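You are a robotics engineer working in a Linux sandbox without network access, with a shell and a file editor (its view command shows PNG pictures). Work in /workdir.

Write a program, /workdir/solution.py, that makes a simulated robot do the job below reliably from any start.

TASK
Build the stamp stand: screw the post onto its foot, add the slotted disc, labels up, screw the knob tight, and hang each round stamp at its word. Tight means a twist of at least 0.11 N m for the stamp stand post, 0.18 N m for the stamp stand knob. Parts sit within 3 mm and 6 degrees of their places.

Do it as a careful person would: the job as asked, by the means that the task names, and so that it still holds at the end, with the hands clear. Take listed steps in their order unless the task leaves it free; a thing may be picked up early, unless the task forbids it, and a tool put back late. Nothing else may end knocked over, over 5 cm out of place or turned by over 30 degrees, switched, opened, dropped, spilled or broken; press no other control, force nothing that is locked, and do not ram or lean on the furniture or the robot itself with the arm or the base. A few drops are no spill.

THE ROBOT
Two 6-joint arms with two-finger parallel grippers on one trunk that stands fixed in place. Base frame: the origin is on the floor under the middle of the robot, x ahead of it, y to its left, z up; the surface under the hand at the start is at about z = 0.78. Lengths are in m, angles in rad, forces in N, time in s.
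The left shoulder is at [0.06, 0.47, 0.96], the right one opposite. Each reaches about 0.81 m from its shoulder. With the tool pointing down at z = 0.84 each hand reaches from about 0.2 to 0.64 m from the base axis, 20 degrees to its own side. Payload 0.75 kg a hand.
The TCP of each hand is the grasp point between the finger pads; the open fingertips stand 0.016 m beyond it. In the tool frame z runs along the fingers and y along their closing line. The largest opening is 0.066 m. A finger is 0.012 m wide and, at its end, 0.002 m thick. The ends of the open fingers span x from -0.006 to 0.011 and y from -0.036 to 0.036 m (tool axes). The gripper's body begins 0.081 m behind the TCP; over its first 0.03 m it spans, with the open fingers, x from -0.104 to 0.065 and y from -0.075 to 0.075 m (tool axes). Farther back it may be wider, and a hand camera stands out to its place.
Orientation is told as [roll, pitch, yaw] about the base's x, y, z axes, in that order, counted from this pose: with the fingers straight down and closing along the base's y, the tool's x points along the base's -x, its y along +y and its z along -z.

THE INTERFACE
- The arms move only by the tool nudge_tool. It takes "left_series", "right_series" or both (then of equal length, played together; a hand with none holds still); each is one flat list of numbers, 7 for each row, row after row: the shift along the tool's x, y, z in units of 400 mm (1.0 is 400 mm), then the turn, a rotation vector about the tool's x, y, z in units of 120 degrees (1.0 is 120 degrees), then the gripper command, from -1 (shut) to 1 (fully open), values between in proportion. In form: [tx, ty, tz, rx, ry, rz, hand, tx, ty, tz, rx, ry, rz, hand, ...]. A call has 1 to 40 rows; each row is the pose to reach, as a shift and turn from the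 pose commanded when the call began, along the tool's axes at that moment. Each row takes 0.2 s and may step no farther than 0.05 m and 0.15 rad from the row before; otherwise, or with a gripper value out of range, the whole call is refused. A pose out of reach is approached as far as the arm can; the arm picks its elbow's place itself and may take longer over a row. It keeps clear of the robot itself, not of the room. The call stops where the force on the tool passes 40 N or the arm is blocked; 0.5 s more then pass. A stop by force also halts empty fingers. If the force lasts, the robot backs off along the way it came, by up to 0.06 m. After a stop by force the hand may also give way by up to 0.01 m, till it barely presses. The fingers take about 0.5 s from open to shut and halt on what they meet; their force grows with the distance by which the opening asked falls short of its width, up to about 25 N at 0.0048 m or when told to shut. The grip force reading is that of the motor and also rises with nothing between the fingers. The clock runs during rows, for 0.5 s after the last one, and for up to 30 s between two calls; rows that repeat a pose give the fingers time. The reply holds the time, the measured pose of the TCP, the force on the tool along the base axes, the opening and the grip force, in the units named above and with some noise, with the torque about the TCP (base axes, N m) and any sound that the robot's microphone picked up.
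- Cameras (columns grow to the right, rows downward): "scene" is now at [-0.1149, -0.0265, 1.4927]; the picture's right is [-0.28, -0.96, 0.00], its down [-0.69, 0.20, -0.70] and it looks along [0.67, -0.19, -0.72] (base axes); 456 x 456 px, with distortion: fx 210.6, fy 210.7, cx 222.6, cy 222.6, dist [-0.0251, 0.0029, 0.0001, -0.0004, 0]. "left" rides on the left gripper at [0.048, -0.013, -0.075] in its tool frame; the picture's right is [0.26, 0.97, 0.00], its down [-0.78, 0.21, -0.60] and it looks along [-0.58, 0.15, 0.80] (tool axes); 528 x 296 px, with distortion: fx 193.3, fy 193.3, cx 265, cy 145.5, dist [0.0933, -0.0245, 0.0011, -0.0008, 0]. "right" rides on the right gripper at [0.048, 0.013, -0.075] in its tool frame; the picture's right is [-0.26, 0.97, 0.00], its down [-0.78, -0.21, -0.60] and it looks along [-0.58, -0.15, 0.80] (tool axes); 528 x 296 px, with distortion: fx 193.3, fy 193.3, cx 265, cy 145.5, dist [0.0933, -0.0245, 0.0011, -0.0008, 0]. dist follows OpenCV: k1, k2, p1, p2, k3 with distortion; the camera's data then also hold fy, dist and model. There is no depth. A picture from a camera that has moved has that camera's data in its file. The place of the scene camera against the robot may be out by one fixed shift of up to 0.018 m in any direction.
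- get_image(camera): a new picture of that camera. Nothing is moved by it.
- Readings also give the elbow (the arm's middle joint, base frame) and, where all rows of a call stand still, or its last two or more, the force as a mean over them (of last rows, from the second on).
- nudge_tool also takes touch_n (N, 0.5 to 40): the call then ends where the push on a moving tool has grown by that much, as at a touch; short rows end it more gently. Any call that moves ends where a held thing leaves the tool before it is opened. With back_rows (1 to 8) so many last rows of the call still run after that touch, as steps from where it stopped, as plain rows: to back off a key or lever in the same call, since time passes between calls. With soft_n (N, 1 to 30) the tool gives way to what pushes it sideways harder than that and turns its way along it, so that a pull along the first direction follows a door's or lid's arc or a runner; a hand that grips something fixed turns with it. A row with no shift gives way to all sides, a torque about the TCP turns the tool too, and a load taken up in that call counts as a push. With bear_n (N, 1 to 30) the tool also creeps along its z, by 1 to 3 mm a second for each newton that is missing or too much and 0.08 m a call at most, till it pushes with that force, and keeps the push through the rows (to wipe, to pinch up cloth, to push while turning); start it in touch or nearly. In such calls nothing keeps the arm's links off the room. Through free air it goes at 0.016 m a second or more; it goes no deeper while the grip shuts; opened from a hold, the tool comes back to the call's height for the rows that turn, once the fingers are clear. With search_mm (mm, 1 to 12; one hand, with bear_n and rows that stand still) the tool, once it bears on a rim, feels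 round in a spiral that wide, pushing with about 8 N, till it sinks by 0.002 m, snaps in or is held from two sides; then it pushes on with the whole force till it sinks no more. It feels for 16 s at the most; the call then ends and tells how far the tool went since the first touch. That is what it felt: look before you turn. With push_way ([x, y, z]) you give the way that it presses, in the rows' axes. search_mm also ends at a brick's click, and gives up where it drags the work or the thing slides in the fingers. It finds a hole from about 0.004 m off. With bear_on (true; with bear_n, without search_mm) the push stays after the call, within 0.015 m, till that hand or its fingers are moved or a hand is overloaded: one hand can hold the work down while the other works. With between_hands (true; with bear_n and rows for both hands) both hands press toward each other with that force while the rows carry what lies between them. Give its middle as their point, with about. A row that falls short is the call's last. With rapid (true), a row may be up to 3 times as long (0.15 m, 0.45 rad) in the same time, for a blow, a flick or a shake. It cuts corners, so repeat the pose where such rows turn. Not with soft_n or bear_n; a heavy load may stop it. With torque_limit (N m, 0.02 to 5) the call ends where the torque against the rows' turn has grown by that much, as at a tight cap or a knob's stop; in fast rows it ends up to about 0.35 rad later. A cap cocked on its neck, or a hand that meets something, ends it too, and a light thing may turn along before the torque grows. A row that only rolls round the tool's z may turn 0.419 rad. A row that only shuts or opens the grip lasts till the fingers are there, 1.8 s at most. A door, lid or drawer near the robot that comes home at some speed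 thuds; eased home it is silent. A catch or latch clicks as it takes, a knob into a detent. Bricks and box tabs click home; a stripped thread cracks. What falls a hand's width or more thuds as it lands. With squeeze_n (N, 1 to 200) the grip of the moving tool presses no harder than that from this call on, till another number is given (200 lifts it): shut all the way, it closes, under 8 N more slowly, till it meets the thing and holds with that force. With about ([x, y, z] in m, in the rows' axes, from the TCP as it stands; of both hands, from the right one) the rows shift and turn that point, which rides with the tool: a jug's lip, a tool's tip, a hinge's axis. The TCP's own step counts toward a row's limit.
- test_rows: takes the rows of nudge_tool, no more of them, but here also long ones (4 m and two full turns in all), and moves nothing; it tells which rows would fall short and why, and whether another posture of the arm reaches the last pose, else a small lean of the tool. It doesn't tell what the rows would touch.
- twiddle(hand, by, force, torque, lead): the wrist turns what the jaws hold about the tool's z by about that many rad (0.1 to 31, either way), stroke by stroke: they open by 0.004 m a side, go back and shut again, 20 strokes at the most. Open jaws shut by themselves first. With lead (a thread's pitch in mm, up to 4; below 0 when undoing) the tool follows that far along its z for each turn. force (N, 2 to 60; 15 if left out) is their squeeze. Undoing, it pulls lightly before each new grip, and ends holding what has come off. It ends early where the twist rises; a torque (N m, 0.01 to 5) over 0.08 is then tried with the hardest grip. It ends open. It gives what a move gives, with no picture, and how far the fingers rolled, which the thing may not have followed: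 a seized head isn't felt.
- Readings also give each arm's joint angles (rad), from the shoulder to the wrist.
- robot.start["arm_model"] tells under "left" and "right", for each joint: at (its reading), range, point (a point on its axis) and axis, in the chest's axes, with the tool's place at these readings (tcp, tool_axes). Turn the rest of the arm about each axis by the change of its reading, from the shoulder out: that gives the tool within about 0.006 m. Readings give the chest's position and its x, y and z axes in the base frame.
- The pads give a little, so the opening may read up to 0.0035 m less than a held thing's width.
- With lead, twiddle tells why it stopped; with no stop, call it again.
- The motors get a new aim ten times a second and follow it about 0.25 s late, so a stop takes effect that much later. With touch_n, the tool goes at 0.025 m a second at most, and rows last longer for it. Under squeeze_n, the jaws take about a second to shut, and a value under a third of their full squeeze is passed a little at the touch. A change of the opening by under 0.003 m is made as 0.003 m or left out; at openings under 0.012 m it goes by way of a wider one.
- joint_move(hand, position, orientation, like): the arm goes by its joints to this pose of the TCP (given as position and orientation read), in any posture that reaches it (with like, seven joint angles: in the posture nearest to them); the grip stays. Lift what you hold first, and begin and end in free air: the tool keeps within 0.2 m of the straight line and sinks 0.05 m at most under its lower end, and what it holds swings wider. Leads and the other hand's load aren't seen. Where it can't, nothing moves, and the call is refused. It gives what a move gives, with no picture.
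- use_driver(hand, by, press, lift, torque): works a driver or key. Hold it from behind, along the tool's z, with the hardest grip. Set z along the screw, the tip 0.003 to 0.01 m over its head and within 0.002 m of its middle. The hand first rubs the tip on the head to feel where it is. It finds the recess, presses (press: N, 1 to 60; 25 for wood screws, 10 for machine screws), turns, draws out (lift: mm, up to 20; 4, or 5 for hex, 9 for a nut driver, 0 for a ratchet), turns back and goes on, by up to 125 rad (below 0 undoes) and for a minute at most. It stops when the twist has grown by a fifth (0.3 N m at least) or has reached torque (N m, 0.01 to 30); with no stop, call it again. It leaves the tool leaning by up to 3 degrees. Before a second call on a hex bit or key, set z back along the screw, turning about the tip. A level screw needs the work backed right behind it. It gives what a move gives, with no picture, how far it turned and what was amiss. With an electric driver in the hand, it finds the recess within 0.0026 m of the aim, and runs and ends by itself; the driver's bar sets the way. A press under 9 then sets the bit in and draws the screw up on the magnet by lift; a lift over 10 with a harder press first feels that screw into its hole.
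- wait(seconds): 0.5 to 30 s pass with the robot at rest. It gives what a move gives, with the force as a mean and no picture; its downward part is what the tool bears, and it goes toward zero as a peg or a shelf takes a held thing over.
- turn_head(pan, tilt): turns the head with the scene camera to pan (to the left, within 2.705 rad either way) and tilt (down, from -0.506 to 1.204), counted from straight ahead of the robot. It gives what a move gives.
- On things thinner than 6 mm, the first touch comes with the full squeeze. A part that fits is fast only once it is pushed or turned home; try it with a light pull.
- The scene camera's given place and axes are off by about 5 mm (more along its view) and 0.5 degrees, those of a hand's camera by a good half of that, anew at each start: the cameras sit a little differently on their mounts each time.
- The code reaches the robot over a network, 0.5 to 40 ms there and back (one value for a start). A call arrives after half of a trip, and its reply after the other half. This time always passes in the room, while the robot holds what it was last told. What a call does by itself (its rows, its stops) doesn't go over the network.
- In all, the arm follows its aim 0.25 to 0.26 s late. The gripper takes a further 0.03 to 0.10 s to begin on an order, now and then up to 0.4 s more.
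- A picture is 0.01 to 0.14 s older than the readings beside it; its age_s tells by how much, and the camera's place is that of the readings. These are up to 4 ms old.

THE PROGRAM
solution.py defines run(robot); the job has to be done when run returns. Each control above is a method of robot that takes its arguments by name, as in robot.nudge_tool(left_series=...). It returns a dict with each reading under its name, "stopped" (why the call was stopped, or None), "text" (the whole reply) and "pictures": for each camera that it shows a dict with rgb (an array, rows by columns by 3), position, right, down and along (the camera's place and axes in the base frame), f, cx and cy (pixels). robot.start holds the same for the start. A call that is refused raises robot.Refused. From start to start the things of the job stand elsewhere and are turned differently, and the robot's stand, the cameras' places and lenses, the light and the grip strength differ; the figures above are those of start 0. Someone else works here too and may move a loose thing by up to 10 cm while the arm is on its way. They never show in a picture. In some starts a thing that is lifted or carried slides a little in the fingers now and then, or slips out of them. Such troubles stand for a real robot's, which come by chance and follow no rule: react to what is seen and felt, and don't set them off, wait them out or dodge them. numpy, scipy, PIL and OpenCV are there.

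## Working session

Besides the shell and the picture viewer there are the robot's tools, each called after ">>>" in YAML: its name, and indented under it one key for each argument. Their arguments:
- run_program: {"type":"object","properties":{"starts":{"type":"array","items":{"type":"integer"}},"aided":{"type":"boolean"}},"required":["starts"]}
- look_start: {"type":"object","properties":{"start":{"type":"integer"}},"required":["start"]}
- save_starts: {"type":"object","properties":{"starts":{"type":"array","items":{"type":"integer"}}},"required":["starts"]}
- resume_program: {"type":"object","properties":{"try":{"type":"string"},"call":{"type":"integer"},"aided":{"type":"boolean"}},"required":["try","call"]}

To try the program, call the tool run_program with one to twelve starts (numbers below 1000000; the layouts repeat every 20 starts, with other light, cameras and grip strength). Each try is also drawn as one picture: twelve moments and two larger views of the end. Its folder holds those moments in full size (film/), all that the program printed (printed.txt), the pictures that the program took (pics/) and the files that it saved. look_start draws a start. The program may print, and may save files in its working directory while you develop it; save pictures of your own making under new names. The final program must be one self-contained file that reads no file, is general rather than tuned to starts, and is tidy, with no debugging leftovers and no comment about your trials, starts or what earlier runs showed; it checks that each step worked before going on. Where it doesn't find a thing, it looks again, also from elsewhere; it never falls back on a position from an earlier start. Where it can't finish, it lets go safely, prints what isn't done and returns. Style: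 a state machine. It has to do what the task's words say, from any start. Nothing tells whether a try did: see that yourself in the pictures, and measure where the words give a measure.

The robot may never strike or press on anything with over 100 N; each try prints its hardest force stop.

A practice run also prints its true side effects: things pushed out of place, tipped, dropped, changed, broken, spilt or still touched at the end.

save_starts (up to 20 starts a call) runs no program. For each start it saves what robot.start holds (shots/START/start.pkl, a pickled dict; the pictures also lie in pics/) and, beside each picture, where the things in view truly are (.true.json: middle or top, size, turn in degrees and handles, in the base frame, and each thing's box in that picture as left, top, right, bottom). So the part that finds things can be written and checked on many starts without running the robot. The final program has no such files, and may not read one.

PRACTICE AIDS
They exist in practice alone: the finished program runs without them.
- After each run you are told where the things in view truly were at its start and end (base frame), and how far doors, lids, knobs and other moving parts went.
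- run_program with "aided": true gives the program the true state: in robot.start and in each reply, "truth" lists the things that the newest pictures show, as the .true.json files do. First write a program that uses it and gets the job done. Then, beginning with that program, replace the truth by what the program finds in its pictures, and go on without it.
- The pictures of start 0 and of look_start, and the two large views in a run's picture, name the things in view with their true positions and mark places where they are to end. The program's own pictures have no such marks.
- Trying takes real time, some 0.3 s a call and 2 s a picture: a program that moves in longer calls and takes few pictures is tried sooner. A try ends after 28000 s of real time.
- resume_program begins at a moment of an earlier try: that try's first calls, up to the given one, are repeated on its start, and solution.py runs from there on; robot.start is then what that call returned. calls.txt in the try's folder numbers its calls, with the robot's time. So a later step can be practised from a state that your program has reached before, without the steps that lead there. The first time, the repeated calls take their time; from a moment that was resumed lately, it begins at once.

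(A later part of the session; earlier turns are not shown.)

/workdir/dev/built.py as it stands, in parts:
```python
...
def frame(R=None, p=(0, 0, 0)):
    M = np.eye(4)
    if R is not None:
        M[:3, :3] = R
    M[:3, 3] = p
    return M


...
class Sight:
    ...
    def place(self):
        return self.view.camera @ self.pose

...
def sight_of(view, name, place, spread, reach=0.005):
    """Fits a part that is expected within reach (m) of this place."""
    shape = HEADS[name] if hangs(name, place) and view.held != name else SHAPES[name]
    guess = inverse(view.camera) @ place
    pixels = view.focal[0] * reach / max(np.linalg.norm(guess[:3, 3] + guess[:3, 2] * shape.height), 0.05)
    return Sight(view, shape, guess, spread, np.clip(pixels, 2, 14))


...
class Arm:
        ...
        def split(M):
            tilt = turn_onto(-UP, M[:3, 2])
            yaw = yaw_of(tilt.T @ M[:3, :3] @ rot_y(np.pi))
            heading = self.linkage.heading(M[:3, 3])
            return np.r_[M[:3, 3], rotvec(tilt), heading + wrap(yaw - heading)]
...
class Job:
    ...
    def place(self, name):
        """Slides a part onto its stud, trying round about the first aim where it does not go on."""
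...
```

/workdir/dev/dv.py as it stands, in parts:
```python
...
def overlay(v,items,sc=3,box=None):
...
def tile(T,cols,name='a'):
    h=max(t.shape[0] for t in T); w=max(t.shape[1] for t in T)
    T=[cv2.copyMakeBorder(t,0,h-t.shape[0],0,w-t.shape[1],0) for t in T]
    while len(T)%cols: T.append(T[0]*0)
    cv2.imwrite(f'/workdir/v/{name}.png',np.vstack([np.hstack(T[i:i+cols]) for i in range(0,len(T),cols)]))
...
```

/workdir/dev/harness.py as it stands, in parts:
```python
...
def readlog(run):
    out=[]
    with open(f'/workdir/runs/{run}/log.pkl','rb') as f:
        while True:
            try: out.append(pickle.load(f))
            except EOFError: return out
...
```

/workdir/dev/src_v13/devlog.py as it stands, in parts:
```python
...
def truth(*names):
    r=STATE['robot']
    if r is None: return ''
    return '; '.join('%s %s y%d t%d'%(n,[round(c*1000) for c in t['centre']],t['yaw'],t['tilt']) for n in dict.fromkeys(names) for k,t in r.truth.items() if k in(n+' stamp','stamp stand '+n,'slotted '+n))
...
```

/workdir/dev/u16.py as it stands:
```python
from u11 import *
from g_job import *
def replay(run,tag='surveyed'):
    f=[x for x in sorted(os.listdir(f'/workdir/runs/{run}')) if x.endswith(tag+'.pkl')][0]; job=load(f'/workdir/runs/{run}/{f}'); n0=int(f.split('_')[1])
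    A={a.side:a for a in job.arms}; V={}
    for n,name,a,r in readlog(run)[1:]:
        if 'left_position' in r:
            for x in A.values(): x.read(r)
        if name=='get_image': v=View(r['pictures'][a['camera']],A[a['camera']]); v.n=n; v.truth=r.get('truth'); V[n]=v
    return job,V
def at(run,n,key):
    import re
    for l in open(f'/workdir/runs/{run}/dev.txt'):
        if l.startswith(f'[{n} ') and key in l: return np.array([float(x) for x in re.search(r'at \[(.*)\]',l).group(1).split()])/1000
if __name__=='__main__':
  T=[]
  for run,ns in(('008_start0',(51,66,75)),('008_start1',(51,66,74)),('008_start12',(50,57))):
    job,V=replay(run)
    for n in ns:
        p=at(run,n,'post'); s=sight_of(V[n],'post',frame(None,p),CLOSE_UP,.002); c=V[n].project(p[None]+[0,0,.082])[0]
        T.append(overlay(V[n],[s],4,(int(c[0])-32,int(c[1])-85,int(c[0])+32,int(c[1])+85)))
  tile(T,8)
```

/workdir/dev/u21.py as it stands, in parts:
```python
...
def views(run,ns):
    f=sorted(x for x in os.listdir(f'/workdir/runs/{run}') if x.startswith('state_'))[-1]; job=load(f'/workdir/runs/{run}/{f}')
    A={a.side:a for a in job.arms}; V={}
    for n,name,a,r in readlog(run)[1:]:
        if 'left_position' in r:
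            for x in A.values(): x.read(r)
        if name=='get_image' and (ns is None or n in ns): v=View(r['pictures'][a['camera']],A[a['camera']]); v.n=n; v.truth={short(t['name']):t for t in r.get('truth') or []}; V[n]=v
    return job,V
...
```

```bash
cd /workdir; cut -c1-230 runs/014_start14/dev.txt | sed -n 28,90p; for r in runs/01[2-4]*; do echo $r; grep -h "short" $r/dev.txt | cut -c1-140; done
```

```text
[48 101] locate post sup 0.82 n 77 d [ 0.9  0.2  0.5 -5.1  7.7  0. ] at [462.3  42.4 780.5]
[50 103] locate post sup 0.73 n 77 d [ 0.1  0.3  0.1 -6.7 15.   0.1] at [462.4  42.6 780.5]
[54 108] grip post [ 0.12 -0.07 -0.36  0.48  0.35 -2.67] post [467, 41, 838] y-61 t0
[58 116] held post sup 0.69 n 65 d [  1.6   0.   -2.6  -3.4 -24.9  -0.1] at [ 310.1 -302.8  823.1]
[58 116] locate foot sup 0.80 n 46 d [-0.4 -0.6 -0.7 -0.6 -3.6 -0. ] at [ 306.9 -303.7  779.3]
[63 123] glide 1 [-0.01  0.26 -0.21]
[63 123] over post post [312, -304, 877] y-79 t1; foot [312, -305, 797] y1 t0
[64 125] short [0.42 0.09 1.97] [-0.6, -0.1, 1.1] post [312, -304, 872] y-79 t2; foot [312, -305, 797] y1 t0
[65 126] short [4.16 2.87 7.96] [-0.8, -0.1, 8.7] post [315, -302, 872] y-80 t6; foot [312, -305, 797] y1 t0
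[69 130] locate post sup 0.18 n 71 d [ 0.2  5.8 -0.5 13.3 -1.3 -0. ] at [ 303.9 -298.8  806.1]
[69 130] TROUBLE the post is not where it was
[69 130] == RECOVER
[73 136] == SEARCH
[81 155] stand by foot 0.8795745 [ 0.31 -0.3   0.78] foot [312, -305, 797] y1 t0
[81 155] == SEARCH
[90 180] on stand post 0.43049514 post [228, -373, 790] y62 t90
[90 180] refind post [(np.float32(0.4), array([[ 0.  ,  0.  ,  1.  ],
       [ 0.33, -0.09,  0.78]])), (np.float32(0.4), array([[-0.06,  1.  , -0.  ],
       [ 0.62, -0.4 ,  0.79]]))] post [228, -373, 790] y62 t90
[90 180] == PLACE_POST
[90 180] take post inf None
[90 180] shift copy right [ 0.41 -0.39] 0
[92 190] locate copy sup 0.76 n 68 d [ 0.3 -0.5 -0.1  4.2 -2.7 -0. ] at [ 432.2 -365.3  779.9]
[94 192] locate copy sup 0.76 n 71 d [ 0.3 -0.2 -0.9 -0.5 -0.8  0. ] at [ 432.6 -365.4  779.1]
[94 192] grip copy [ 0.21 -0.06 -0.86  1.54  2.18 -2.32] copy [437, -367, 814] y-93 t0
[98 199] held copy sup 0.75 n 52 d [-0.1  0.9  0.3 12.9 -1.1  0. ] at [ 415.9 -385.8  818.9]
[103 205] locate copy sup 0.81 n 67 d [ 1.1  0.   0.1  0.2 -9.1 -0. ] at [ 415.  -386.   780.1]
[103 205] take post inf None
[103 205] TROUBLE there is no way to take the post
[103 205] == RECOVER
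[107 212] == SEARCH
[115 231] stand by foot 0.8756166 [ 0.31 -0.3   0.78] foot [312, -305, 797] y1 t0
[115 231] == PLACE_POST
[115 231] take post inf None
[115 231] TROUBLE there is no way to take the post
[115 231] == RECOVER
[117 234] == SEARCH
[126 259] stand by foot 0.8799846 [ 0.31 -0.3   0.78] foot [312, -305, 797] y1 t0
[126 259] == PLACE_POST
[126 259] take post inf None
[126 259] TROUBLE there is no way to take the post
[126 259] == RECOVER
[128 262] == SEARCH
[137 287] stand by foot 0.87798136 [ 0.31 -0.3   0.78] foot [312, -305, 797] y1 t0
[137 287] == PLACE_POST
[137 287] take post inf None
[137 287] TROUBLE there is no way to take the post
[137 287] == RECOVER
[139 290] == SEARCH
[148 315] stand by foot 0.8767487 [ 0.31 -0.3   0.78] foot [312, -305, 797] y1 t0
[148 315] == PLACE_POST
[148 315] take post inf None
[148 315] TROUBLE there is no way to take the post
[148 315] == RECOVER
[150 318] == FINISH
runs/012_start0
runs/012_start1
runs/012_start12
runs/012_start4
runs/013_start14
[59 117] short 0.2251 [-0.53  0.21] [-3.4, -1.8, -3.0] post [311, -305, 867] y-79 t1; foot [312, -305, 797] y1 t0
runs/013_start9
[67 127] short 0.4758 [ 0.28 -0.45] [-0.5, -0.1, -2.0] post [354, -221, 867] y-72 t0; foot [354, -220, 797] y158 t0
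[157 253] short -0.7452 [-0.64 -1.03] [-3.9, -3.4, -5.6] disc [355, -217, 924] y107 t4; post [354, -216, 860] y-76 t0
[184 293] short 0.7697 [-0.33 -0.02] [1.7, 0.8, 4.8] knob [354, -216, 924] y10 t0; disc [355, -215, 897] y107 t0
runs/014_start14
[64 125] short [0.42 0.09 1.97] [-0.6, -0.1, 1.1] post [312, -304, 872] y-79 t2; foot [312, -305, 797] y1 t0
[65 126] short [4.16 2.87 7.96] [-0.8, -0.1, 8.7] post [315, -302, 872] y-80 t6; foot [312, -305, 797] y1 t0
runs/014_start15
[60 117] short [-0.48  0.07 -0.3 ] [-0.1, -1.0, -1.7] post [323, -177, 867] y-135 t1; foot [323, -177, 797] y-95 t0
[61 118] short [0.19 0.16 4.63] [-3.3, -3.2, 8.6] post [323, -177, 865] y-135 t0; foot [323, -177, 797] y-95 t0
[143 238] short [-0.38 -0.44 -0.21] [-2.6, -1.9, -4.6] disc [323, -176, 924] y8 t0; post [323, -175, 860] y-135 t0
[144 240] short [-0.12 -0.24  4.2 ] [-0.8, -1.0, 3.8] disc [322, -176, 897] y8 t0; post [323, -175, 860] y-135 t0
[178 300] short [0.08 0.26 0.36] [0.8, 1.1, 1.1] knob [323, -175, 924] y9 t0; disc [323, -176, 897] y8 t0
[179 301] short [0.44 0.52 4.79] [-2.2, -3.4, 5.3] knob [323, -175, 924] y9 t0; disc [323, -175, 897] y8 t0
runs/014_start22
[85 160] short [-0.32  0.56  0.29] [-1.1, -0.8, -2.2] post [442, -198, 868] y-127 t1; foot [443, -199, 797] y-92 t0
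[86 162] short [ 0.71 -0.18  3.79] [-3.6, -1.6, 1.1] post [443, -199, 865] y-126 t0; foot [443, -199, 797] y-92 t0
[180 292] short [ 0.51 -0.62 -3.45] [4.5, 4.6, -3.4] disc [440, -195, 920] y4 t0; post [441, -195, 860] y-140 t0
[181 294] short [ 0.59 -1.04  4.51] [-1.1, -0.8, 5.4] disc [441, -195, 897] y13 t0; post [441, -195, 860] y-140 t0
[199 320] short [-0.52  0.06  0.51] [-3.7, -2.3, -1.6] knob [442, -195, 924] y-34 t0; disc [442, -195, 897] y13 t0
[200 321] short [0.03 0.26 4.69] [-6.1, -4.3, 3.9] knob [442, -195, 924] y-33 t0; disc [442, -195, 897] y13 t0
runs/014_start25
[83 159] short [ 0.33 -0.5  -0.46] [1.2, 0.8, -1.4] post [420, -242, 868] y-114 t1; foot [421, -241, 797] y-1 t0
[84 160] short [0.83 0.39 3.58] [-0.7, -2.6, 1.7] post [421, -241, 865] y-115 t0; foot [421, -241, 797] y-1 t0
[188 310] short [-0.16 -0.63 -0.25] [1.8, 1.2, -2.1] disc [421, -241, 924] y89 t1; post [420, -240, 860] y-110 t0
[189 313] short [ 0.26 -0.09  3.86] [2.4, 0.5, 4.2] disc [420, -241, 897] y90 t0; post [420, -240, 860] y-110 t0
[207 338] short [0.94 0.81 2.87] [5.9, 3.4, 2.7] knob [421, -240, 926] y84 t2; disc [420, -241, 897] y90 t0
[215 348] short [-0.95  0.1  -0.19] [2.1, 0.7, 1.8] knob [421, -240, 924] y84 t0; disc [421, -241, 897] y90 t0
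[216 350] short [-0.71  0.17  4.2 ] [-0.4, -1.1, 7.1] knob [421, -240, 924] y84 t0; disc [421, -241, 897] y90 t0
runs/014_start31
[63 123] short [ 0.65 -0.08 -1.4 ] [3.7, 1.5, 0.6] post [423, -162, 865] y-106 t0; foot [423, -162, 797] y100 t0
[64 124] short [0.96 0.29 4.39] [-2.5, -2.4, 7.8] post [423, -162, 865] y-106 t0; foot [423, -162, 797] y100 t0
[141 234] short [ 0.3  -0.57 -1.9 ] [-1.2, -0.2, -3.9] disc [423, -162, 923] y166 t0; post [423, -162, 860] y-101 t0
[142 237] short [ 0.72 -0.02  3.89] [2.4, 1.9, 3.6] disc [423, -162, 897] y166 t0; post [423, -162, 860] y-101 t0
[161 264] short [-0.39 -0.49  0.98] [-3.1, -3.7, 1.3] knob [423, -162, 924] y-83 t0; disc [424, -161, 897] y166 t0
[162 266] short [-0.36 -0.56  5.31] [-7.2, -5.2, 1.8] knob [424, -162, 924] y-83 t0; disc [424, -161, 897] y166 t0
runs/014_start6
[78 151] short [-0.55  0.24  0.26] [-1.3, -0.6, -1.2] post [323, -166, 868] y-155 t1; foot [324, -165, 797] y-92 t0
[79 152] short [0.39 0.44 4.18] [-4.5, -3.6, 2.1] post [324, -165, 865] y-155 t0; foot [324, -165, 797] y-92 t0
[175 284] short [-0.09 -0.17 -0.75] [1.7, 1.4, -2.6] disc [322, -162, 923] y-153 t0; post [323, -162, 860] y-174 t0
[176 286] short [0.47 0.46 4.71] [0.5, 1.4, 6.1] disc [323, -162, 897] y-153 t0; post [323, -162, 860] y-174 t0
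[206 343] short [0.77 0.89 3.29] [2.5, 3.8, 5.1] knob [324, -162, 926] y-21 t3; disc [323, -162, 897] y-153 t0
[211 348] short [0.49 0.34 4.52] [0.5, 1.6, 5.0] knob [325, -162, 927] y-21 t3; disc [323, -162, 897] y-153 t0
[216 354] short [ 0.38 -0.32  1.15] [-1.0, -2.8, -0.5] knob [323, -162, 924] y-21 t0; disc [323, -162, 897] y-153 t0
[217 355] short [ 0.29 -0.58  5.48] [-3.2, -5.9, 7.2] knob [323, -162, 924] y-21 t0; disc [323, -162, 897] y-153 t0
```

```bash
cd /workdir; for p in post knob disc; do grep -h "held $p" runs/01[2-4]*/dev.txt | cut -c1-140; done; grep -h "held [a-z]* sup" runs/014*/dev.txt | grep -v "post \|knob\|disc" | cut -c1-110 | head -70
```

```text
[55 114] held post sup 0.69 n 55 d [ 0.1 -0.   0.4 -0.6 -1.7  0. ] at [314.8  30.5 819.4]
[69 142] held post sup 0.90 n 57 d [-0.2  0.4  0.7  6.7  0.3  0. ] at [ 326.6 -172.4  829.9]
[74 147] held post sup 0.82 n 56 d [-0.2 -0.2 -0.2 -2.6  4.5 -0. ] at [ 326.4 -172.   807.8]
[57 116] held post sup 0.47 n 57 d [  0.3  -0.7  -1.5 -16.9  18.7   0.1] at [314.   29.8 818.1]
[76 148] held post sup 0.87 n 57 d [ 0.4  0.2  1.1 -8.1  1.3 -0. ] at [ 396.2 -201.3  832.1]
[84 157] held post sup 0.86 n 57 d [-0.3  0.2  0.4  2.7 -1.1  0. ] at [ 397.  -199.3  807.8]
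[57 115] held post sup 0.89 n 57 d [ 0.1  0.   0.7 -3.4  0.2 -0. ] at [ 363.7 -199.1  831.7]
[64 122] held post sup 0.87 n 57 d [ 0.2 -0.2 -0.6 -1.2  4.4 -0. ] at [ 364.2 -200.1  807.5]
[59 119] held post sup 0.72 n 61 d [ 1.3  1.  -0.1  9.1  3.7  0. ] at [365.   9. 819.]
[75 149] held post sup 0.93 n 56 d [ 0.2 -0.3  0.7 -2.7 -0.6  0. ] at [ 436.  -191.1  830.2]
[80 154] held post sup 0.89 n 55 d [-0.   0.1 -0.2  2.4  5.2  0. ] at [ 436.9 -190.2  806.8]
[55 112] held post 1 sup 0.80 n 64 d [ 0.6  0.1 -0.2 -1.8 24.8  0.1] at [ 311.6 -302.   827.4]
[55 110] held post 1 sup 0.75 n 63 d [ 0.3 -0.7  0.7 -2.8  5.5  0. ] at [ 357.5 -217.9  823.6]
[359 543] held posted 1 sup 0.88 n 51 d [ 0.8 -0.4  0.1 -4.  -7.8  0. ] at [ 316.  -112.   861.5]
[58 116] held post sup 0.69 n 65 d [  1.6   0.   -2.6  -3.4 -24.9  -0.1] at [ 310.1 -302.8  823.1]
[54 109] held post sup 0.84 n 60 d [  0.1  -0.3   0.9 -11.4  -3.3   0. ] at [ 324.6 -174.8  826.4]
[359 594] held posted sup 0.83 n 54 d [ 1.   0.4 -0.   3.7 -7.3  0. ] at [ 419.9 -133.8  860. ]
[55 115] held post sup 0.74 n 62 d [-0.   0.3 -0.3  0.9  9.3  0. ] at [388.3 -12.7 814.7]
[73 144] held post sup 0.82 n 60 d [ 0.2 -0.3 -1.1 -0.7 16.8 -0.1] at [ 445.  -194.7  823.3]
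[423 692] held posted sup 0.79 n 69 d [-0.3 -0.   0.6 -4.3 -1.5  0. ] at [ 530.6 -135.2  857.7]
[58 120] held post sup 0.64 n 60 d [  11.3    0.2   -1.1  -11.3 -112.5   -0.8] at [403.6 -25.4 817.1]
[74 147] held post sup 0.79 n 58 d [-0.5 -0.6  0.1 -3.1 13.4 -0.1] at [ 418.9 -244.   823.5]
[340 563] held posted sup 0.80 n 69 d [ 0.8  0.5 -0.9  4.5 -4.3 -0. ] at [ 401.8 -142.1  859. ]
[57 114] held post sup 0.82 n 60 d [-0.9 -0.1  0.5 -5.9  3.9 -0. ] at [ 423.1 -166.2  825.3]
[420 689] held posted sup 0.80 n 50 d [  0.4  -0.5  -0.1 -11.2  -7.3   0. ] at [ 323.5 -158.1  860.3]
[58 118] held post sup 0.74 n 58 d [-0.2  0.8  0.3  7.7 -6.2 -0. ] at [339.5  24.4 821. ]
[75 147] held post sup 0.85 n 57 d [-0.  -0.2 -0.6 -0.5 11.3 -0. ] at [ 323.9 -163.1  826.2]
[376 615] held posted sup 0.88 n 57 d [  0.2   0.7   0.5  11.  -10.1  -0. ] at [ 240.6 -223.8  863. ]
[171 275] held knob 1 sup 0.89 n 30 d [  0.2  -0.3   0.1   4.  -41.9  -0.1] at [ 359.4 -209.5  931.3]
[158 266] held knob sup 0.61 n 29 d [  0.1   0.2  -0.2 -14.7  19.9   0.3] at [417.   40.8 814.9]
[172 292] held knob sup 0.93 n 29 d [  0.2   0.2  -0.2   7.5 -33.6   0.1] at [ 322.9 -173.9  926.5]
[193 312] held knob sup 0.86 n 31 d [  0.6   0.2  -0.2  -5.7 -24.9  -0.1] at [ 445.5 -188.7  929.2]
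[204 334] held knob sup 0.75 n 29 d [  0.5   0.   -0.2  11.1 -36.7   0. ] at [ 418.6 -244.8  928.8]
[209 340] held knob sup 0.81 n 29 d [-0.1 -0.1  0.1 -3.8 -2.   0.5] at [ 421.  -244.4  929.8]
[155 256] held knob sup 0.87 n 30 d [  0.4   0.3   0.2   8.7 -37.7   0.4] at [ 426.7 -164.8  931.5]
[189 312] held knob sup 0.50 n 29 d [ -1.2   0.3   0.4   0.6 -16.2   0. ] at [306.4  52.9 818.8]
[203 338] held knob sup 0.77 n 28 d [  0.1   0.   -0.1   3.7 -31.3   0. ] at [ 324.1 -159.4  927.9]
[208 344] held knob sup 0.68 n 28 d [-0.4  0.   0.4  2.9 -1.6 -0.1] at [ 326.2 -159.8  930.9]
[213 350] held knob sup 0.71 n 29 d [ 0.1 -0.1 -0.1  2.4 -6.   0.1] at [ 321.7 -160.   929.2]
[127 237] held disc sup 0.97 n 85 d [-0.1 -0.3  0.2  5.7 -2.4  5.4] at [ 325.  -176.1  931.9]
[133 244] held disc sup 0.98 n 85 d [ 0.1  0.1  0.   3.8 -9.4  5.9] at [ 326.7 -173.9  911.8]
[135 242] held disc sup 0.90 n 104 d [ 0.8  0.1  0.1  0.3 -1.7 -5.1] at [ 395.7 -199.5  930.7]
[141 248] held disc sup 0.91 n 105 d [  0.   -0.2  -0.   -0.5   0.5 -12.6] at [ 394.6 -199.8  909.2]
[112 203] held disc sup 0.90 n 92 d [ 0.1  0.   0.2 -1.  -0.  -3.7] at [ 362.3 -202.3  931.3]
[120 211] held disc sup 0.26 n 94 d [ -0.4   0.3  -0.7  -4.3 -23.5   6.4] at [ 362.2 -201.   915.7]
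[128 220] held disc sup 0.26 n 94 d [ -0.4   0.4  -0.8  -2.6 -19.    0.9] at [ 364.  -200.4  915.7]
[136 228] held disc sup 0.25 n 94 d [ -0.3   0.3  -0.8   1.3 -14.7   6.4] at [ 363.8 -199.3  911.1]
[153 247] held disc 15 sup 0.54 n 89 d [ -1.2  -0.7   0.1 -14.7  65.2  23.6] at [ 357.5 -214.8  924.9]
[140 234] held disc sup 0.94 n 114 d [ 0.1  0.2  0.   1.7 -3.4  0.7] at [ 325.2 -172.5  926.9]
[170 278] held disc sup 0.92 n 112 d [ 0.2  0.2  0.1  0.3 -4.6  1.6] at [ 441.7 -190.4  919.2]
[182 303] held disc sup 0.92 n 110 d [ 0.1  0.   0.1  4.9 -4.5  0.9] at [ 419.  -244.6  926. ]
[134 225] held disc sup 0.93 n 94 d [ 0.2  0.   0.1  2.2 -2.8 -1.4] at [ 425.7 -166.1  924.9]
[169 276] held disc sup 0.92 n 103 d [   0.1   -0.1    0.     2.4   -1.4 -133.9] at [ 321.  -159.8  925.5]
[98 199] held copy sup 0.75 n 52 d [-0.1  0.9  0.3 12.9 -1.1  0. ] at [ 415.9 -385.8  818.9]
[287 477] held void sup 0.74 n 39 d [  1.2  -0.7  -0.  -21.7  -8.   -0. ] at [ 328.1 -273.8  863.3]
[305 507] held due sup 0.75 n 47 d [  4.2  -0.6   1.2 -19.8 -81.5  -0.6] at [ 426.4 -198.2  863.5]
[322 536] held draft sup 0.81 n 66 d [  1.2  -0.2   0.9 -10.7 -27.   -0.1] at [ 223.2 -143.1  863. ]
[340 566] held rush sup 0.70 n 55 d [  0.6   1.3  -0.2  17.9 -15.1  -0.7] at [ 386.4 -249.5  862.3]
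[359 594] held posted sup 0.83 n 54 d [ 1.   0.4 -0.   3.7 -7.3  0. ] at [ 419.9 -133.8  860. ]
[377 620] held copy sup 0.72 n 54 d [  1.6  -1.   -0.5 -20.9 -11.4   0. ] at [316.8 -66.2 859.3]
[394 646] held sent sup 0.73 n 55 d [-0.8  1.3  0.6 14.7  0.5  0.1] at [378.1 -83.8 860.9]
[409 671] held final sup 0.84 n 53 d [  0.7   0.3   0.8  -0.3 -14.6   0. ] at [ 225.1 -208.7  863.8]
[427 702] held credit sup 0.62 n 67 d [-0.2  0.8 -0.3  9.8 16.1 -0.3] at [ 267.9 -255.5  861.6]
[443 730] held audit sup 0.78 n 68 d [ 0.8  0.8 -0.2 16.8  0.2 -0. ] at [261.6 -90.1 863.3]
[315 502] held final sup 0.79 n 69 d [  1.7   0.8   0.7   0.9 -10.7   0. ] at [ 349.7 -239.9  863.5]
[331 531] held rush sup 0.76 n 69 d [ 2.   0.2 -0.2 -2.2 -8.6 -0. ] at [ 518.6 -263.1  860.4]
[348 561] held due sup 0.86 n 55 d [  0.1  -0.4  -0.5 -14.   -3.9   0. ] at [ 549.4 -204.4  871.9]
[365 594] held void sup 0.79 n 55 d [  0.6  -0.2   1.4 -14.1 -15.2   0.1] at [ 461.1 -290.1  864.5]
[387 632] held copy sup 0.78 n 70 d [ 0.7  0.8 -0.8  6.2 -3.9  0. ] at [422.5 -87.6 860.2]
[407 664] held draft sup 0.85 n 53 d [ 0.3  1.2  1.3 11.4 -8.5 -0. ] at [ 340.7 -176.3  864.1]
[423 692] held posted sup 0.79 n 69 d [-0.3 -0.   0.6 -4.3 -1.5  0. ] at [ 530.6 -135.2  857.7]
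[441 718] held audit sup 0.77 n 54 d [ 0.6  0.5  0.2  0.9 -4.   0. ] at [ 366.2 -115.6  863. ]
[457 745] held credit sup 0.73 n 71 d [ -0.4  -0.2   0.4 -11.6   2.1   0.1] at [ 403.3 -281.4  864.7]
[474 776] held sent sup 0.79 n 64 d [1.8 0.6 0.5 5.8 0.6 0.5] at [475.8 -19.  810.1]
[493 807] held sent sup 0.83 n 68 d [  1.7  -0.8   4.1 -16.1 -19.6   0. ] at [490.8 -97.7 866. ]
[155 260] held void sup 0.68 n 59 d [-0.7  0.4 -0.9 10.4  4.7  0. ] at [ 482.3 -118.5  819.6]
[169 282] held rush sup 0.59 n 56 d [-0.   1.3 -0.2 17.3 -1.2 -0.9] at [ 467.1 -373.   819.4]
[340 563] held posted sup 0.80 n 69 d [ 0.8  0.5 -0.9  4.5 -4.3 -0. ] at [ 401.8 -142.1  859. ]
[360 596] held sent sup 0.78 n 43 d [  0.8  -0.7   0.8 -16.7 -17.5   0. ] at [ 345.  -172.7  862. ]
[379 628] held rush sup 0.60 n 69 d [ 1.5 -0.4 -0.8 -9.1 -9.4  0. ] at [ 511.6 -197.7  857.4]
[399 662] held draft sup 0.72 n 55 d [ -0.2  -0.5   0.2 -12.  -12.4   0. ] at [ 374.6 -338.6  860.6]
[418 696] held void sup 0.82 n 54 d [ -0.9   0.5   1.5   7.4 -12.6  -0.2] at [ 520.5 -258.   859.7]
[433 722] held copy sup 0.82 n 55 d [ 1.1 -0.  -0.4 -5.6 -6.4 -0. ] at [ 316.6 -233.2  862.7]
[451 752] held credit sup 0.86 n 55 d [-0.4  0.7  0.6  8.1 -2.4 -0.1] at [ 495.6 -314.5  862.2]
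[471 787] held audit sup 0.90 n 54 d [  0.8   0.5   0.7   3.1 -11.5   0. ] at [ 327.8 -293.9  863.6]
[491 818] held due sup 0.69 n 67 d [ 0.6  1.2  0.2 24.2  9.1 -0.7] at [ 464.4 -149.7  863.7]
[507 843] held final sup 0.82 n 68 d [  0.9   0.1  -3.6   2.1 -22.7   0. ] at [ 439.3 -346.6  859.8]
[290 458] held rush sup 0.63 n 19 d [-0.8  0.3  2.6  3.2  8.5 -0. ] at [402.1 -66.8 865.7]
[306 484] held final sup 0.82 n 65 d [ 0.1 -0.3 -0.4 -7.6 -4.5 -0. ] at [ 528.2 -172.6  858.5]
[322 512] held due sup 0.80 n 50 d [  0.5   0.1   0.   -1.5 -14.6   0. ] at [347.5 -98.5 864.2]
[337 544] held sent sup 0.89 n 65 d [ -0.1  -0.6   1.3 -15.2  -4.6   0. ] at [ 337.8 -219.2  865.8]
[353 575] held draft sup 0.94 n 50 d [ 0.5  0.  -0.3  0.7 -9.2  0.1] at [ 503.9 -231.7  861. ]
[368 602] held void sup 0.80 n 65 d [ 0.4 -0.1 -0.6 -5.  -2.2 -0. ] at [462.1 -70.1 858.6]
[384 629] held copy sup 0.80 n 50 d [  0.7  -0.6   0.3 -12.1  -5.6  -0. ] at [ 389.1 -262.2  862.4]
[401 659] held audit sup 0.87 n 50 d [ 0.3  0.9 -0.5 10.6 -8.4  0. ] at [ 452.2 -263.9  860.9]
[420 689] held posted sup 0.80 n 50 d [  0.4  -0.5  -0.1 -11.2  -7.3   0. ] at [ 323.5 -158.1  860.3]
[435 713] held credit sup 0.90 n 65 d [ 0.5  1.2  0.4 18.6  2.7 -0. ] at [ 511.4 -107.7  858.7]
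[327 523] held final sup 0.78 n 54 d [ 0.1 -0.1  0.4 -0.4 -9.6  0. ] at [399.1 -92.7 858.3]
[343 554] held rush sup 0.84 n 56 d [ -0.3   0.9   1.2  14.4 -10.6   0. ] at [ 231.9 -103.3  862.1]
[360 585] held draft sup 0.76 n 54 d [ 0.6 -0.3  0.5 -4.2 -5.7  0. ] at [ 423.4 -151.2  859.7]
[376 615] held posted sup 0.88 n 57 d [  0.2   0.7   0.5  11.  -10.1  -0. ] at [ 240.6 -223.8  863. ]
[391 642] held void sup 0.86 n 57 d [  0.6  -0.7   0.  -14.9  -6.1   0. ] at [282.9 -60.8 861.2]
[407 671] held copy sup 0.82 n 57 d [-0.2  0.9  0.4  5.8 -8.7  0. ] at [ 359.4 -251.9  862.8]
[429 705] held sent sup 0.90 n 55 d [  0.4  -0.8  -0.  -16.2 -10.8  -0. ] at [ 293.6 -257.   864.2]
[446 734] held credit sup 0.92 n 54 d [ 0.4  0.7 -0.2 13.  -3.7  0. ] at [347.1 -57.4 860.5]
[464 762] held due sup 0.87 n 72 d [ 0.7 -0.6 -0.7 -8.8  1.1 -0. ] at [ 219.1 -159.8  864. ]
[482 790] held audit sup 0.84 n 69 d [ 0.2  1.1 -0.2 16.6  1.3  0. ] at [ 406.6 -208.   864.2]
```

```bash
cd /workdir/dev; cat > u22.py <<'E'
from u21 import *
T=[]
for run,n in(('014_start14',58),('014_start15',None),('014_start22',None),('014_start25',None)):
    if n is None: n=[int(l[1:].split()[0]) for l in open(f'/workdir/runs/{run}/dev.txt') if 'held post' in l][-1]
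    job,V=views(run,(n,)); v=V[n]; v.held='post'
    p=at(run,n,'held post'); s=sight_of(v,'post',frame(None,p),IN_HAND,.002); print(s.support,s.place[:3,3],s.place[:3,2],v.truth['post'])
    print(np.sqrt(np.diag(np.linalg.inv(s.weight+np.diag(1/np.array(IN_HAND)**2))))*1000)
    T.append(overlay(v,[s],3,(190,60,350,296)))
tile(T,4)
E
rm -f ../v/a.png; python3 u22.py
```

```text
0.6938892 [ 0.31 -0.3   0.82] [-0.02 -0.01  1.  ] {'name': 'stamp stand post', 'centre': [0.313, -0.304, 0.885], 'size': [0.02, 0.02, 0.116], 'yaw': -79.0, 'tilt': 0, 'foot_top_z': [0.827, 0.943]}
[ 0.27  0.13  0.44  3.98  8.85 50.  ]
0.34733024 [ 0.42 -0.14  0.86] [ 0.01 -0.    1.  ] {'name': 'stamp stand post', 'centre': [0.322, -0.173, 0.86], 'size': [0.02, 0.02, 0.116], 'yaw': -139.0, 'tilt': 0, 'foot_top_z': [0.802, 0.918]}
[ 0.22  0.24  0.75  5.6   5.43 50.  ]
0.4015256 [ 0.53 -0.14  0.86] [-0.01  0.01  1.  ] {'name': 'stamp stand post', 'centre': [0.441, -0.193, 0.86], 'size': [0.02, 0.02, 0.116], 'yaw': -139.0, 'tilt': 0, 'foot_top_z': [0.802, 0.918]}
[ 0.17  0.35  0.63  7.13  3.3  50.  ]
0.27507314 [ 0.4  -0.14  0.86] [-0.01  0.01  1.  ] {'name': 'stamp stand post', 'centre': [0.42, -0.241, 0.86], 'size': [0.02, 0.02, 0.116], 'yaw': -117.0, 'tilt': 0, 'foot_top_z': [0.802, 0.918]}
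[ 0.18  0.44  0.82 11.41  3.71 50.  ]
```

```bash
cd /workdir/dev; sed -i "s/'held post'/'held post '/g" u22.py; rm -f ../v/a.png; python3 u22.py
```

```text
0.6938892 [ 0.31 -0.3   0.82] [-0.02 -0.01  1.  ] {'name': 'stamp stand post', 'centre': [0.313, -0.304, 0.885], 'size': [0.02, 0.02, 0.116], 'yaw': -79.0, 'tilt': 0, 'foot_top_z': [0.827, 0.943]}
[ 0.27  0.13  0.44  3.98  8.85 50.  ]
0.83562446 [ 0.32 -0.17  0.83] [-0.01  0.01  1.  ] {'name': 'stamp stand post', 'centre': [0.323, -0.178, 0.884], 'size': [0.02, 0.02, 0.116], 'yaw': -135.0, 'tilt': 1, 'foot_top_z': [0.826, 0.942]}
[ 0.2   0.17  0.47  4.24  5.32 50.  ]
0.8064211 [ 0.45 -0.19  0.82] [0.02 0.01 1.  ] {'name': 'stamp stand post', 'centre': [0.442, -0.199, 0.882], 'size': [0.02, 0.02, 0.116], 'yaw': -127.0, 'tilt': 0, 'foot_top_z': [0.824, 0.94]}
[ 0.28  0.12  0.72  2.44  6.02 50.  ]
0.7968374 [ 0.42 -0.24  0.82] [0.01 0.01 1.  ] {'name': 'stamp stand post', 'centre': [0.419, -0.24, 0.882], 'size': [0.02, 0.02, 0.116], 'yaw': -114.0, 'tilt': 0, 'foot_top_z': [0.824, 0.94]}
[ 0.23  0.12  0.56  2.    5.18 50.  ]
```

View /workdir/v/a.png

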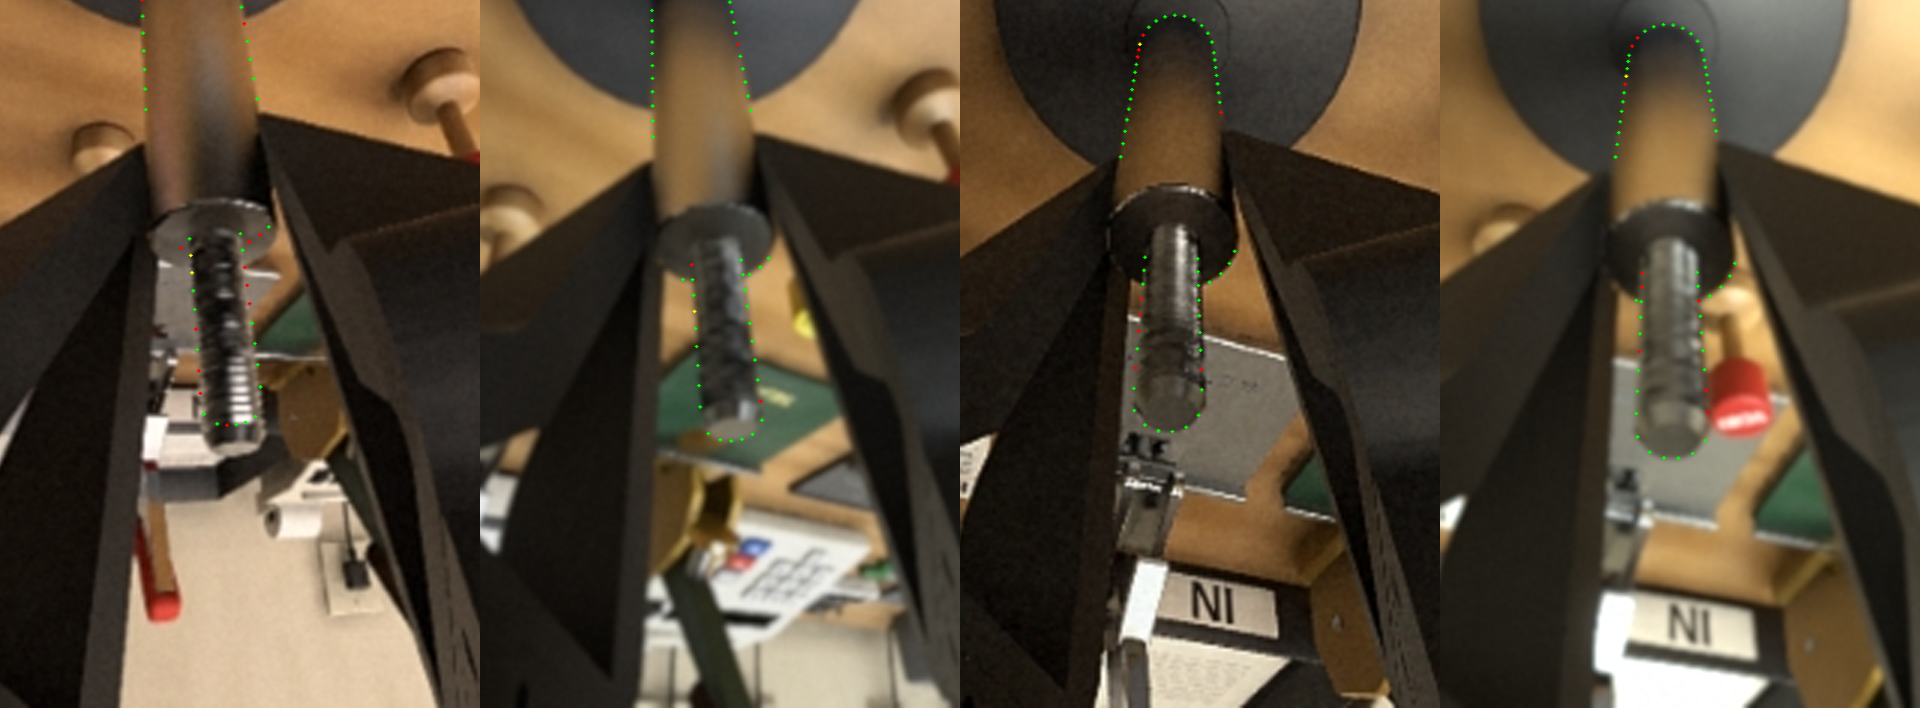

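```bash
cd /workdir; for r in runs/014_start{6,15,22,25,31}; do echo $r; grep -h "stroke\|tighten\|gap" $r/dev.txt | cut -c1-170 | sed 's/\[\([-0-9]*\), \([-0-9]*\), \([0-9]*\)\]/z\3/g; s/ t0//g' ; done
```

```text
runs/014_start6
[90 170] stroke 0.41 False 2.677 0.02 [-4.5, -3.7, 2.2] post z864 y-104; foot z797 y-94; disc z790 y172
[99 183] stroke 0.41 False 2.684 0.03 [1.5, 2.9, 3.5] post z863 y-53; foot z797 y-95; disc z790 y172
[108 196] stroke 0.41 False 2.684 0.02 [2.1, 1.5, -1.1] post z862 y-4; foot z797 y-95; disc z790 y172
[117 215] stroke 0.2 False 2.69 0.05 [0.1, 0.2, 9.5] post z861 y47; foot z797 y-95; disc z790 y172
[125 229] stroke 0.2 True 1.244 -0.16 [-1.1, -1.5, -0.7] post z860 y-173; foot z797 y-95; disc z790 y172
[136 239] tighten 0.1233 post z860 y-173; foot z797 y-95; disc z790 y172
[139 241] tighten 0.17 post z860 y-173; foot z797 y-95; disc z790 y172
[142 244] tighten 0.1567 post z860 y-174; foot z797 y-95; disc z790 y172
[145 247] tighten 0.1167 post z860 y-174; foot z797 y-95; disc z790 y172
[148 250] tighten 0.17 post z860 y-174; foot z797 y-95; disc z790 y172
[151 252] tighten 0.1667 post z860 y-174; foot z797 y-95; disc z790 y172
[154 255] tighten 0.1333 post z860 y-174; foot z797 y-95; disc z790 y172
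[157 258] tighten 0.2 post z860 y-175; foot z797 y-95; disc z790 y172
[161 261] gap -0.2969 post z860 y-174; foot z797 y-95; disc z790 y172
[230 376] stroke 0.41 False 2.681 -0.01 [-0.7, -0.8, -0.9] knob z923 y30; foot z797 y-95; disc z897 y-153
[238 387] stroke 0.41 False 2.688 0 [-1.1, -3.7, 1.5] knob z921 y81; foot z797 y-95; disc z897 y-153
[251 404] stroke 0.41 False 2.695 0.06 [0.0, 0.2, 0.7] knob z920 y132; foot z797 y-95; disc z897 y-153
[261 420] stroke 0.41 False 2.681 0.06 [1.5, 0.8, 3.4] knob z919 y-177; foot z797 y-96; disc z897 y-155
[271 434] stroke 0.41 False 2.684 0.03 [-0.2, -2.1, 3.5] knob z918 y-127; foot z797 y-97; disc z897 y-156
[284 451] stroke 0.41 False 2.681 0.05 [0.3, -0.9, 0.1] knob z917 y-77; foot z797 y-97; disc z897 y-156
[293 468] stroke 0.2 True 2.592 -0.17 [-0.7, -0.8, 0.1] knob z916 y-24; foot z797 y-97; disc z897 y-159
[305 480] tighten 0.27 knob z916 y-30; foot z797 y-97; disc z897 y-159
[309 483] gap -0.02153 knob z916 y-30; foot z797 y-97; disc z897 y-159
runs/014_start15
[77 143] stroke 0.41 False 2.686 0.03 [0.1, 0.8, 4.9] post z864 y-83; foot z797 y-95; disc z790 y-39
[86 156] stroke 0.41 False 2.705 0.03 [-1.5, -2.3, 4.8] post z863 y-34; foot z797 y-97; disc z790 y-39
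[95 169] stroke 0.41 False 2.684 0.02 [0.7, -0.1, 2.2] post z862 y17; foot z797 y-97; disc z790 y-39
[104 186] stroke 0.2 False 2.695 0.04 [0.5, -1.2, 5.9] post z861 y67; foot z797 y-97; disc z790 y-39
[114 201] stroke 0.2 True 0.6133 -0.19 [0.0, 0.4, 2.3] post z860 y-123; foot z797 y-97; disc z790 y-39
[125 211] tighten 0.1467 post z860 y-129; foot z797 y-97; disc z790 y-39
[128 214] tighten 0.2333 post z860 y-135; foot z797 y-97; disc z790 y-39
[132 218] gap 0.1679 post z860 y-135; foot z797 y-97; disc z790 y-39
[190 318] stroke 0.41 False 2.69 0.05 [1.6, 1.0, 3.4] knob z923 y57; foot z797 y-97; disc z897 y8
[199 330] stroke 0.41 False 2.688 0.05 [1.3, 2.0, -0.5] knob z922 y106; foot z797 y-97; disc z897 y7
[208 344] stroke 0.41 False 2.686 0.05 [1.0, -0.2, 1.2] knob z920 y155; foot z797 y-97; disc z897 y7
[217 358] stroke 0.41 False 2.693 0.06 [0.9, 0.9, 5.6] knob z919 y-155; foot z797 y-97; disc z897 y7
[226 372] stroke 0.41 False 2.686 0 [-2.1, -2.2, 0.0] knob z918 y-104; foot z797 y-98; disc z897 y6
[235 391] stroke 0.2 False 2.693 0.09 [1.9, 1.6, 5.7] knob z917 y-53; foot z797 y-98; disc z897 y6
[245 410] stroke 0.2 True 2.552 -0.25 [-0.3, 0.4, 2.7] knob z916 y8; foot z797 y-99; disc z897 y9
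[259 424] tighten 0.09 knob z916 y8; foot z797 y-99; disc z897 y9
[262 427] tighten 0.2267 knob z916 y2; foot z797 y-99; disc z897 y3
[265 430] tighten 0.3067 knob z916 y0; foot z797 y-99; disc z897 y3
[269 433] gap -0.7815 knob z916 y0; foot z797 y-99; disc z897 y3
runs/014_start22
[97 180] stroke 0.41 False 2.681 0.03 [1.5, 2.4, 5.2] post z864 y-74; foot z797 y-92; disc z790 y-36
[106 194] stroke 0.41 False 2.684 0.09 [-3.2, -1.6, 2.4] post z863 y-22; foot z797 y-93; disc z790 y-36
[115 207] stroke 0.41 False 2.683 0.07 [1.1, 1.1, 2.2] post z862 y30; foot z797 y-93; disc z790 y-36
[124 220] stroke 0.41 False 2.683 0.06 [-1.5, -2.1, 0.8] post z861 y82; foot z797 y-93; disc z790 y-36
[133 234] stroke 0.2 True 1.066 -0.14 [-1.5, -0.3, -0.3] post z860 y-127; foot z797 y-93; disc z790 y-36
[147 247] tighten 0.1567 post z860 y-131; foot z797 y-93; disc z790 y-36
[150 250] tighten 0.1467 post z860 y-135; foot z797 y-93; disc z790 y-36
[153 253] tighten 0.1933 post z860 y-140; foot z797 y-93; disc z790 y-36
[157 256] gap -0.1869 post z860 y-140; foot z797 y-93; disc z790 y-36
[212 340] stroke 0.41 False 2.686 0.02 [4.3, 2.6, 7.6] knob z923 y19; foot z797 y-93; disc z897 y13
[221 354] stroke 0.41 False 2.683 0.08 [2.2, 1.9, 7.8] knob z922 y73; foot z797 y-93; disc z897 y13
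[229 367] stroke 0.41 False 2.683 0.09 [-1.2, -0.4, -0.2] knob z921 y127; foot z797 y-93; disc z897 y13
[238 379] stroke 0.41 False 2.686 0.04 [-1.0, -0.8, 0.0] knob z919 y177; foot z797 y-92; disc z897 y13
[247 393] stroke 0.41 False 2.688 0.04 [1.0, 1.3, 0.7] knob z918 y-136; foot z797 y-92; disc z897 y13
[256 406] stroke 0.41 False 2.688 0.06 [0.7, -0.2, 3.4] knob z917 y-87; foot z797 y-93; disc z897 y13
[264 422] stroke 0.2 False 2.688 0.11 [2.9, 1.5, 3.8] knob z916 y-38; foot z797 y-92; disc z897 y13
[274 434] stroke 0.2 True -2.494 -0.16 [-2.4, -1.5, 0.2] knob z916 y-49; foot z797 y-92; disc z897 y17
[288 447] tighten 0.006667 knob z916 y-49; foot z797 y-92; disc z897 y18
[291 450] tighten 0.2033 knob z916 y-52; foot z797 y-92; disc z897 y15
[294 452] tighten 0.29 knob z916 y-57; foot z797 y-92; disc z897 y10
[298 456] gap 0.4167 knob z916 y-57; foot z797 y-92; disc z897 y10
runs/014_start25
[95 178] stroke 0.41 False 2.69 0.04 [0.3, -1.2, 3.8] post z864 y-67; foot z797 y-1; disc z790 y38
[106 193] stroke 0.41 False 2.684 0.01 [1.8, 0.6, 6.5] post z863 y-19; foot z797 y-1; disc z790 y38
[115 206] stroke 0.41 False 2.686 0.01 [-0.2, -0.5, 5.8] post z862 y29; foot z797 y-2; disc z790 y38
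[124 219] stroke 0.41 False 2.684 0.1 [0.1, 0.1, 3.4] post z861 y77; foot z797 y-2; disc z790 y38
[132 232] stroke 0.2 True 0.5783 -0.19 [0.8, 1.4, 1.1] post z860 y-104; foot z797 y-3; disc z790 y38
[143 243] tighten 0.22 post z860 y-110; foot z797 y-3; disc z790 y38
[147 246] gap 0.5117 post z860 y-110; foot z797 y-3; disc z790 y38
[227 367] stroke 0.41 False 2.688 0.03 [0.7, -1.3, 2.5] knob z923 y129; foot z797 y-3; disc z897 y90
[236 380] stroke 0.41 False 2.686 0.05 [2.1, 0.6, 1.6] knob z921 y176; foot z797 y-3; disc z897 y90
[246 394] stroke 0.41 False 2.683 0.02 [3.4, 2.9, 5.4] knob z920 y-138; foot z797 y-3; disc z897 y90
[255 408] stroke 0.41 False 2.674 0.08 [0.8, 0.6, 2.6] knob z919 y-90; foot z797 y-3; disc z897 y90
[263 420] stroke 0.41 False 2.688 -0.01 [0.4, 0.4, 1.1] knob z918 y-43; foot z797 y-3; disc z897 y90
[271 437] stroke 0.2 False 2.688 0.05 [-0.5, -0.3, 0.9] knob z917 y3; foot z797 y-3; disc z897 y90
[280 458] stroke 0.2 True 2.152 -0.2 [-1.9, -0.2, -0.1] knob z916 y81; foot z797 y-3; disc z897 y91
[292 470] tighten 0.1867 knob z916 y76; foot z797 y-3; disc z897 y86
[295 472] tighten 0.1433 knob z916 y73; foot z797 y-3; disc z897 y83
[298 475] tighten 0.2667 knob z916 y70; foot z797 y-3; disc z897 y83
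[301 478] tighten 0.3633 knob z916 y69; foot z797 y-3; disc z897 y83
[305 481] gap -0.906 knob z916 y69; foot z797 y-3; disc z897 y83
runs/014_start31
[76 143] stroke 0.41 False 2.688 -0.01 [0.7, 0.0, 0.9] post z864 y-53; foot z797 y100; disc z790 y117
[84 154] stroke 0.41 False 2.688 0.05 [1.2, -0.7, 1.4] post z863 y-1; foot z797 y99; disc z790 y117
[93 167] stroke 0.41 False 2.686 0.05 [-0.6, -0.1, 2.8] post z862 y52; foot z797 y99; disc z790 y117
[101 178] stroke 0.41 False 2.695 0.01 [1.3, -1.1, 2.6] post z861 y103; foot z797 y99; disc z790 y117
[110 192] stroke 0.2 True 1.098 -0.14 [2.5, 2.1, 3.9] post z860 y-101; foot z797 y99; disc z790 y117
[121 203] tighten 0.2333 post z860 y-101; foot z797 y99; disc z790 y117
[125 206] gap 0.01349 post z860 y-101; foot z797 y99; disc z790 y117
[177 288] stroke 0.41 False 2.684 0.02 [-0.8, -0.3, 1.8] knob z923 y-32; foot z797 y99; disc z897 y165
[185 301] stroke 0.41 False 2.688 0.02 [2.1, 0.9, 3.0] knob z922 y19; foot z797 y99; disc z897 y165
[194 313] stroke 0.41 False 2.691 0.03 [2.4, 2.2, 6.6] knob z920 y71; foot z797 y99; disc z897 y165
[202 325] stroke 0.41 False 2.686 0.05 [6.9, 4.0, 7.6] knob z919 y124; foot z797 y99; disc z897 y165
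[210 336] stroke 0.41 False 2.698 0.03 [-2.9, -1.8, 0.4] knob z918 y174; foot z797 y99; disc z897 y165
[220 350] stroke 0.41 False 2.684 0.03 [2.5, 1.2, -0.1] knob z917 y-133; foot z797 y99; disc z897 y165
[233 370] stroke 0.2 False 2.693 0.03 [-2.8, -1.5, -1.8] knob z916 y-84; foot z797 y99; disc z897 y165
[242 380] stroke 0.2 True -2.393 -0.21 [-0.1, 0.7, 1.7] knob z916 y-101; foot z797 y99; disc z897 y165
[255 392] tighten 0.2 knob z916 y-107; foot z797 y99; disc z897 y160
[258 395] tighten 0.2167 knob z916 y-107; foot z797 y99; disc z897 y159
[261 398] tighten 0.1333 knob z916 y-108; foot z797 y99; disc z897 y159
[264 401] tighten 0.2567 knob z916 y-108; foot z797 y99; disc z897 y159
[267 404] tighten 0.3133 knob z916 y-111; foot z797 y98; disc z897 y159
[271 407] gap -0.4676 knob z916 y-111; foot z797 y98; disc z897 y159
```

```bash
cd /workdir/dev; cat > u23.py <<'E'
"list jumps of things in the truth"
from harness import *
import glob
for run in sys.argv[1:]:
    last={}; print(run); tcp={}
    for n,name,a,r in readlog(run):
        if 'right_position' in r: tcp={h:(np.array(r[h+'_position']),r[h+'_opening']) for h in('left','right')}
        for t in r.get('truth') or []:
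            c=np.array(t['centre']); k=t['name']
            if k in last:
                d=np.linalg.norm(c-last[k][0]); near=min(np.linalg.norm(c-p) for p,o in tcp.values() if o<.036) if any(o<.036 for p,o in tcp.values()) else 1
                if d>.012 and near>.09: print('  ',last[k][1],'->',n,'t=%.0f'%r.get('time_s',0),k,last[k][0]*1000,c*1000,t['tilt'],'tcp',[(p*1000).round() for p,o in tcp.values()])
            last[k]=(c,n)
E
python3 u23.py $(cd ../runs; ls -d 00[5-9]* 01*) 2>&1 | cut -c1-220 | head -90
```

```text
005_start0
Traceback (most recent call last):
  File "/workdir/dev/u23.py", line 6, in <module>
    for n,name,a,r in readlog(run):
        ^^^^^^^^^^
ValueError: too many values to unpack (expected 4)
```

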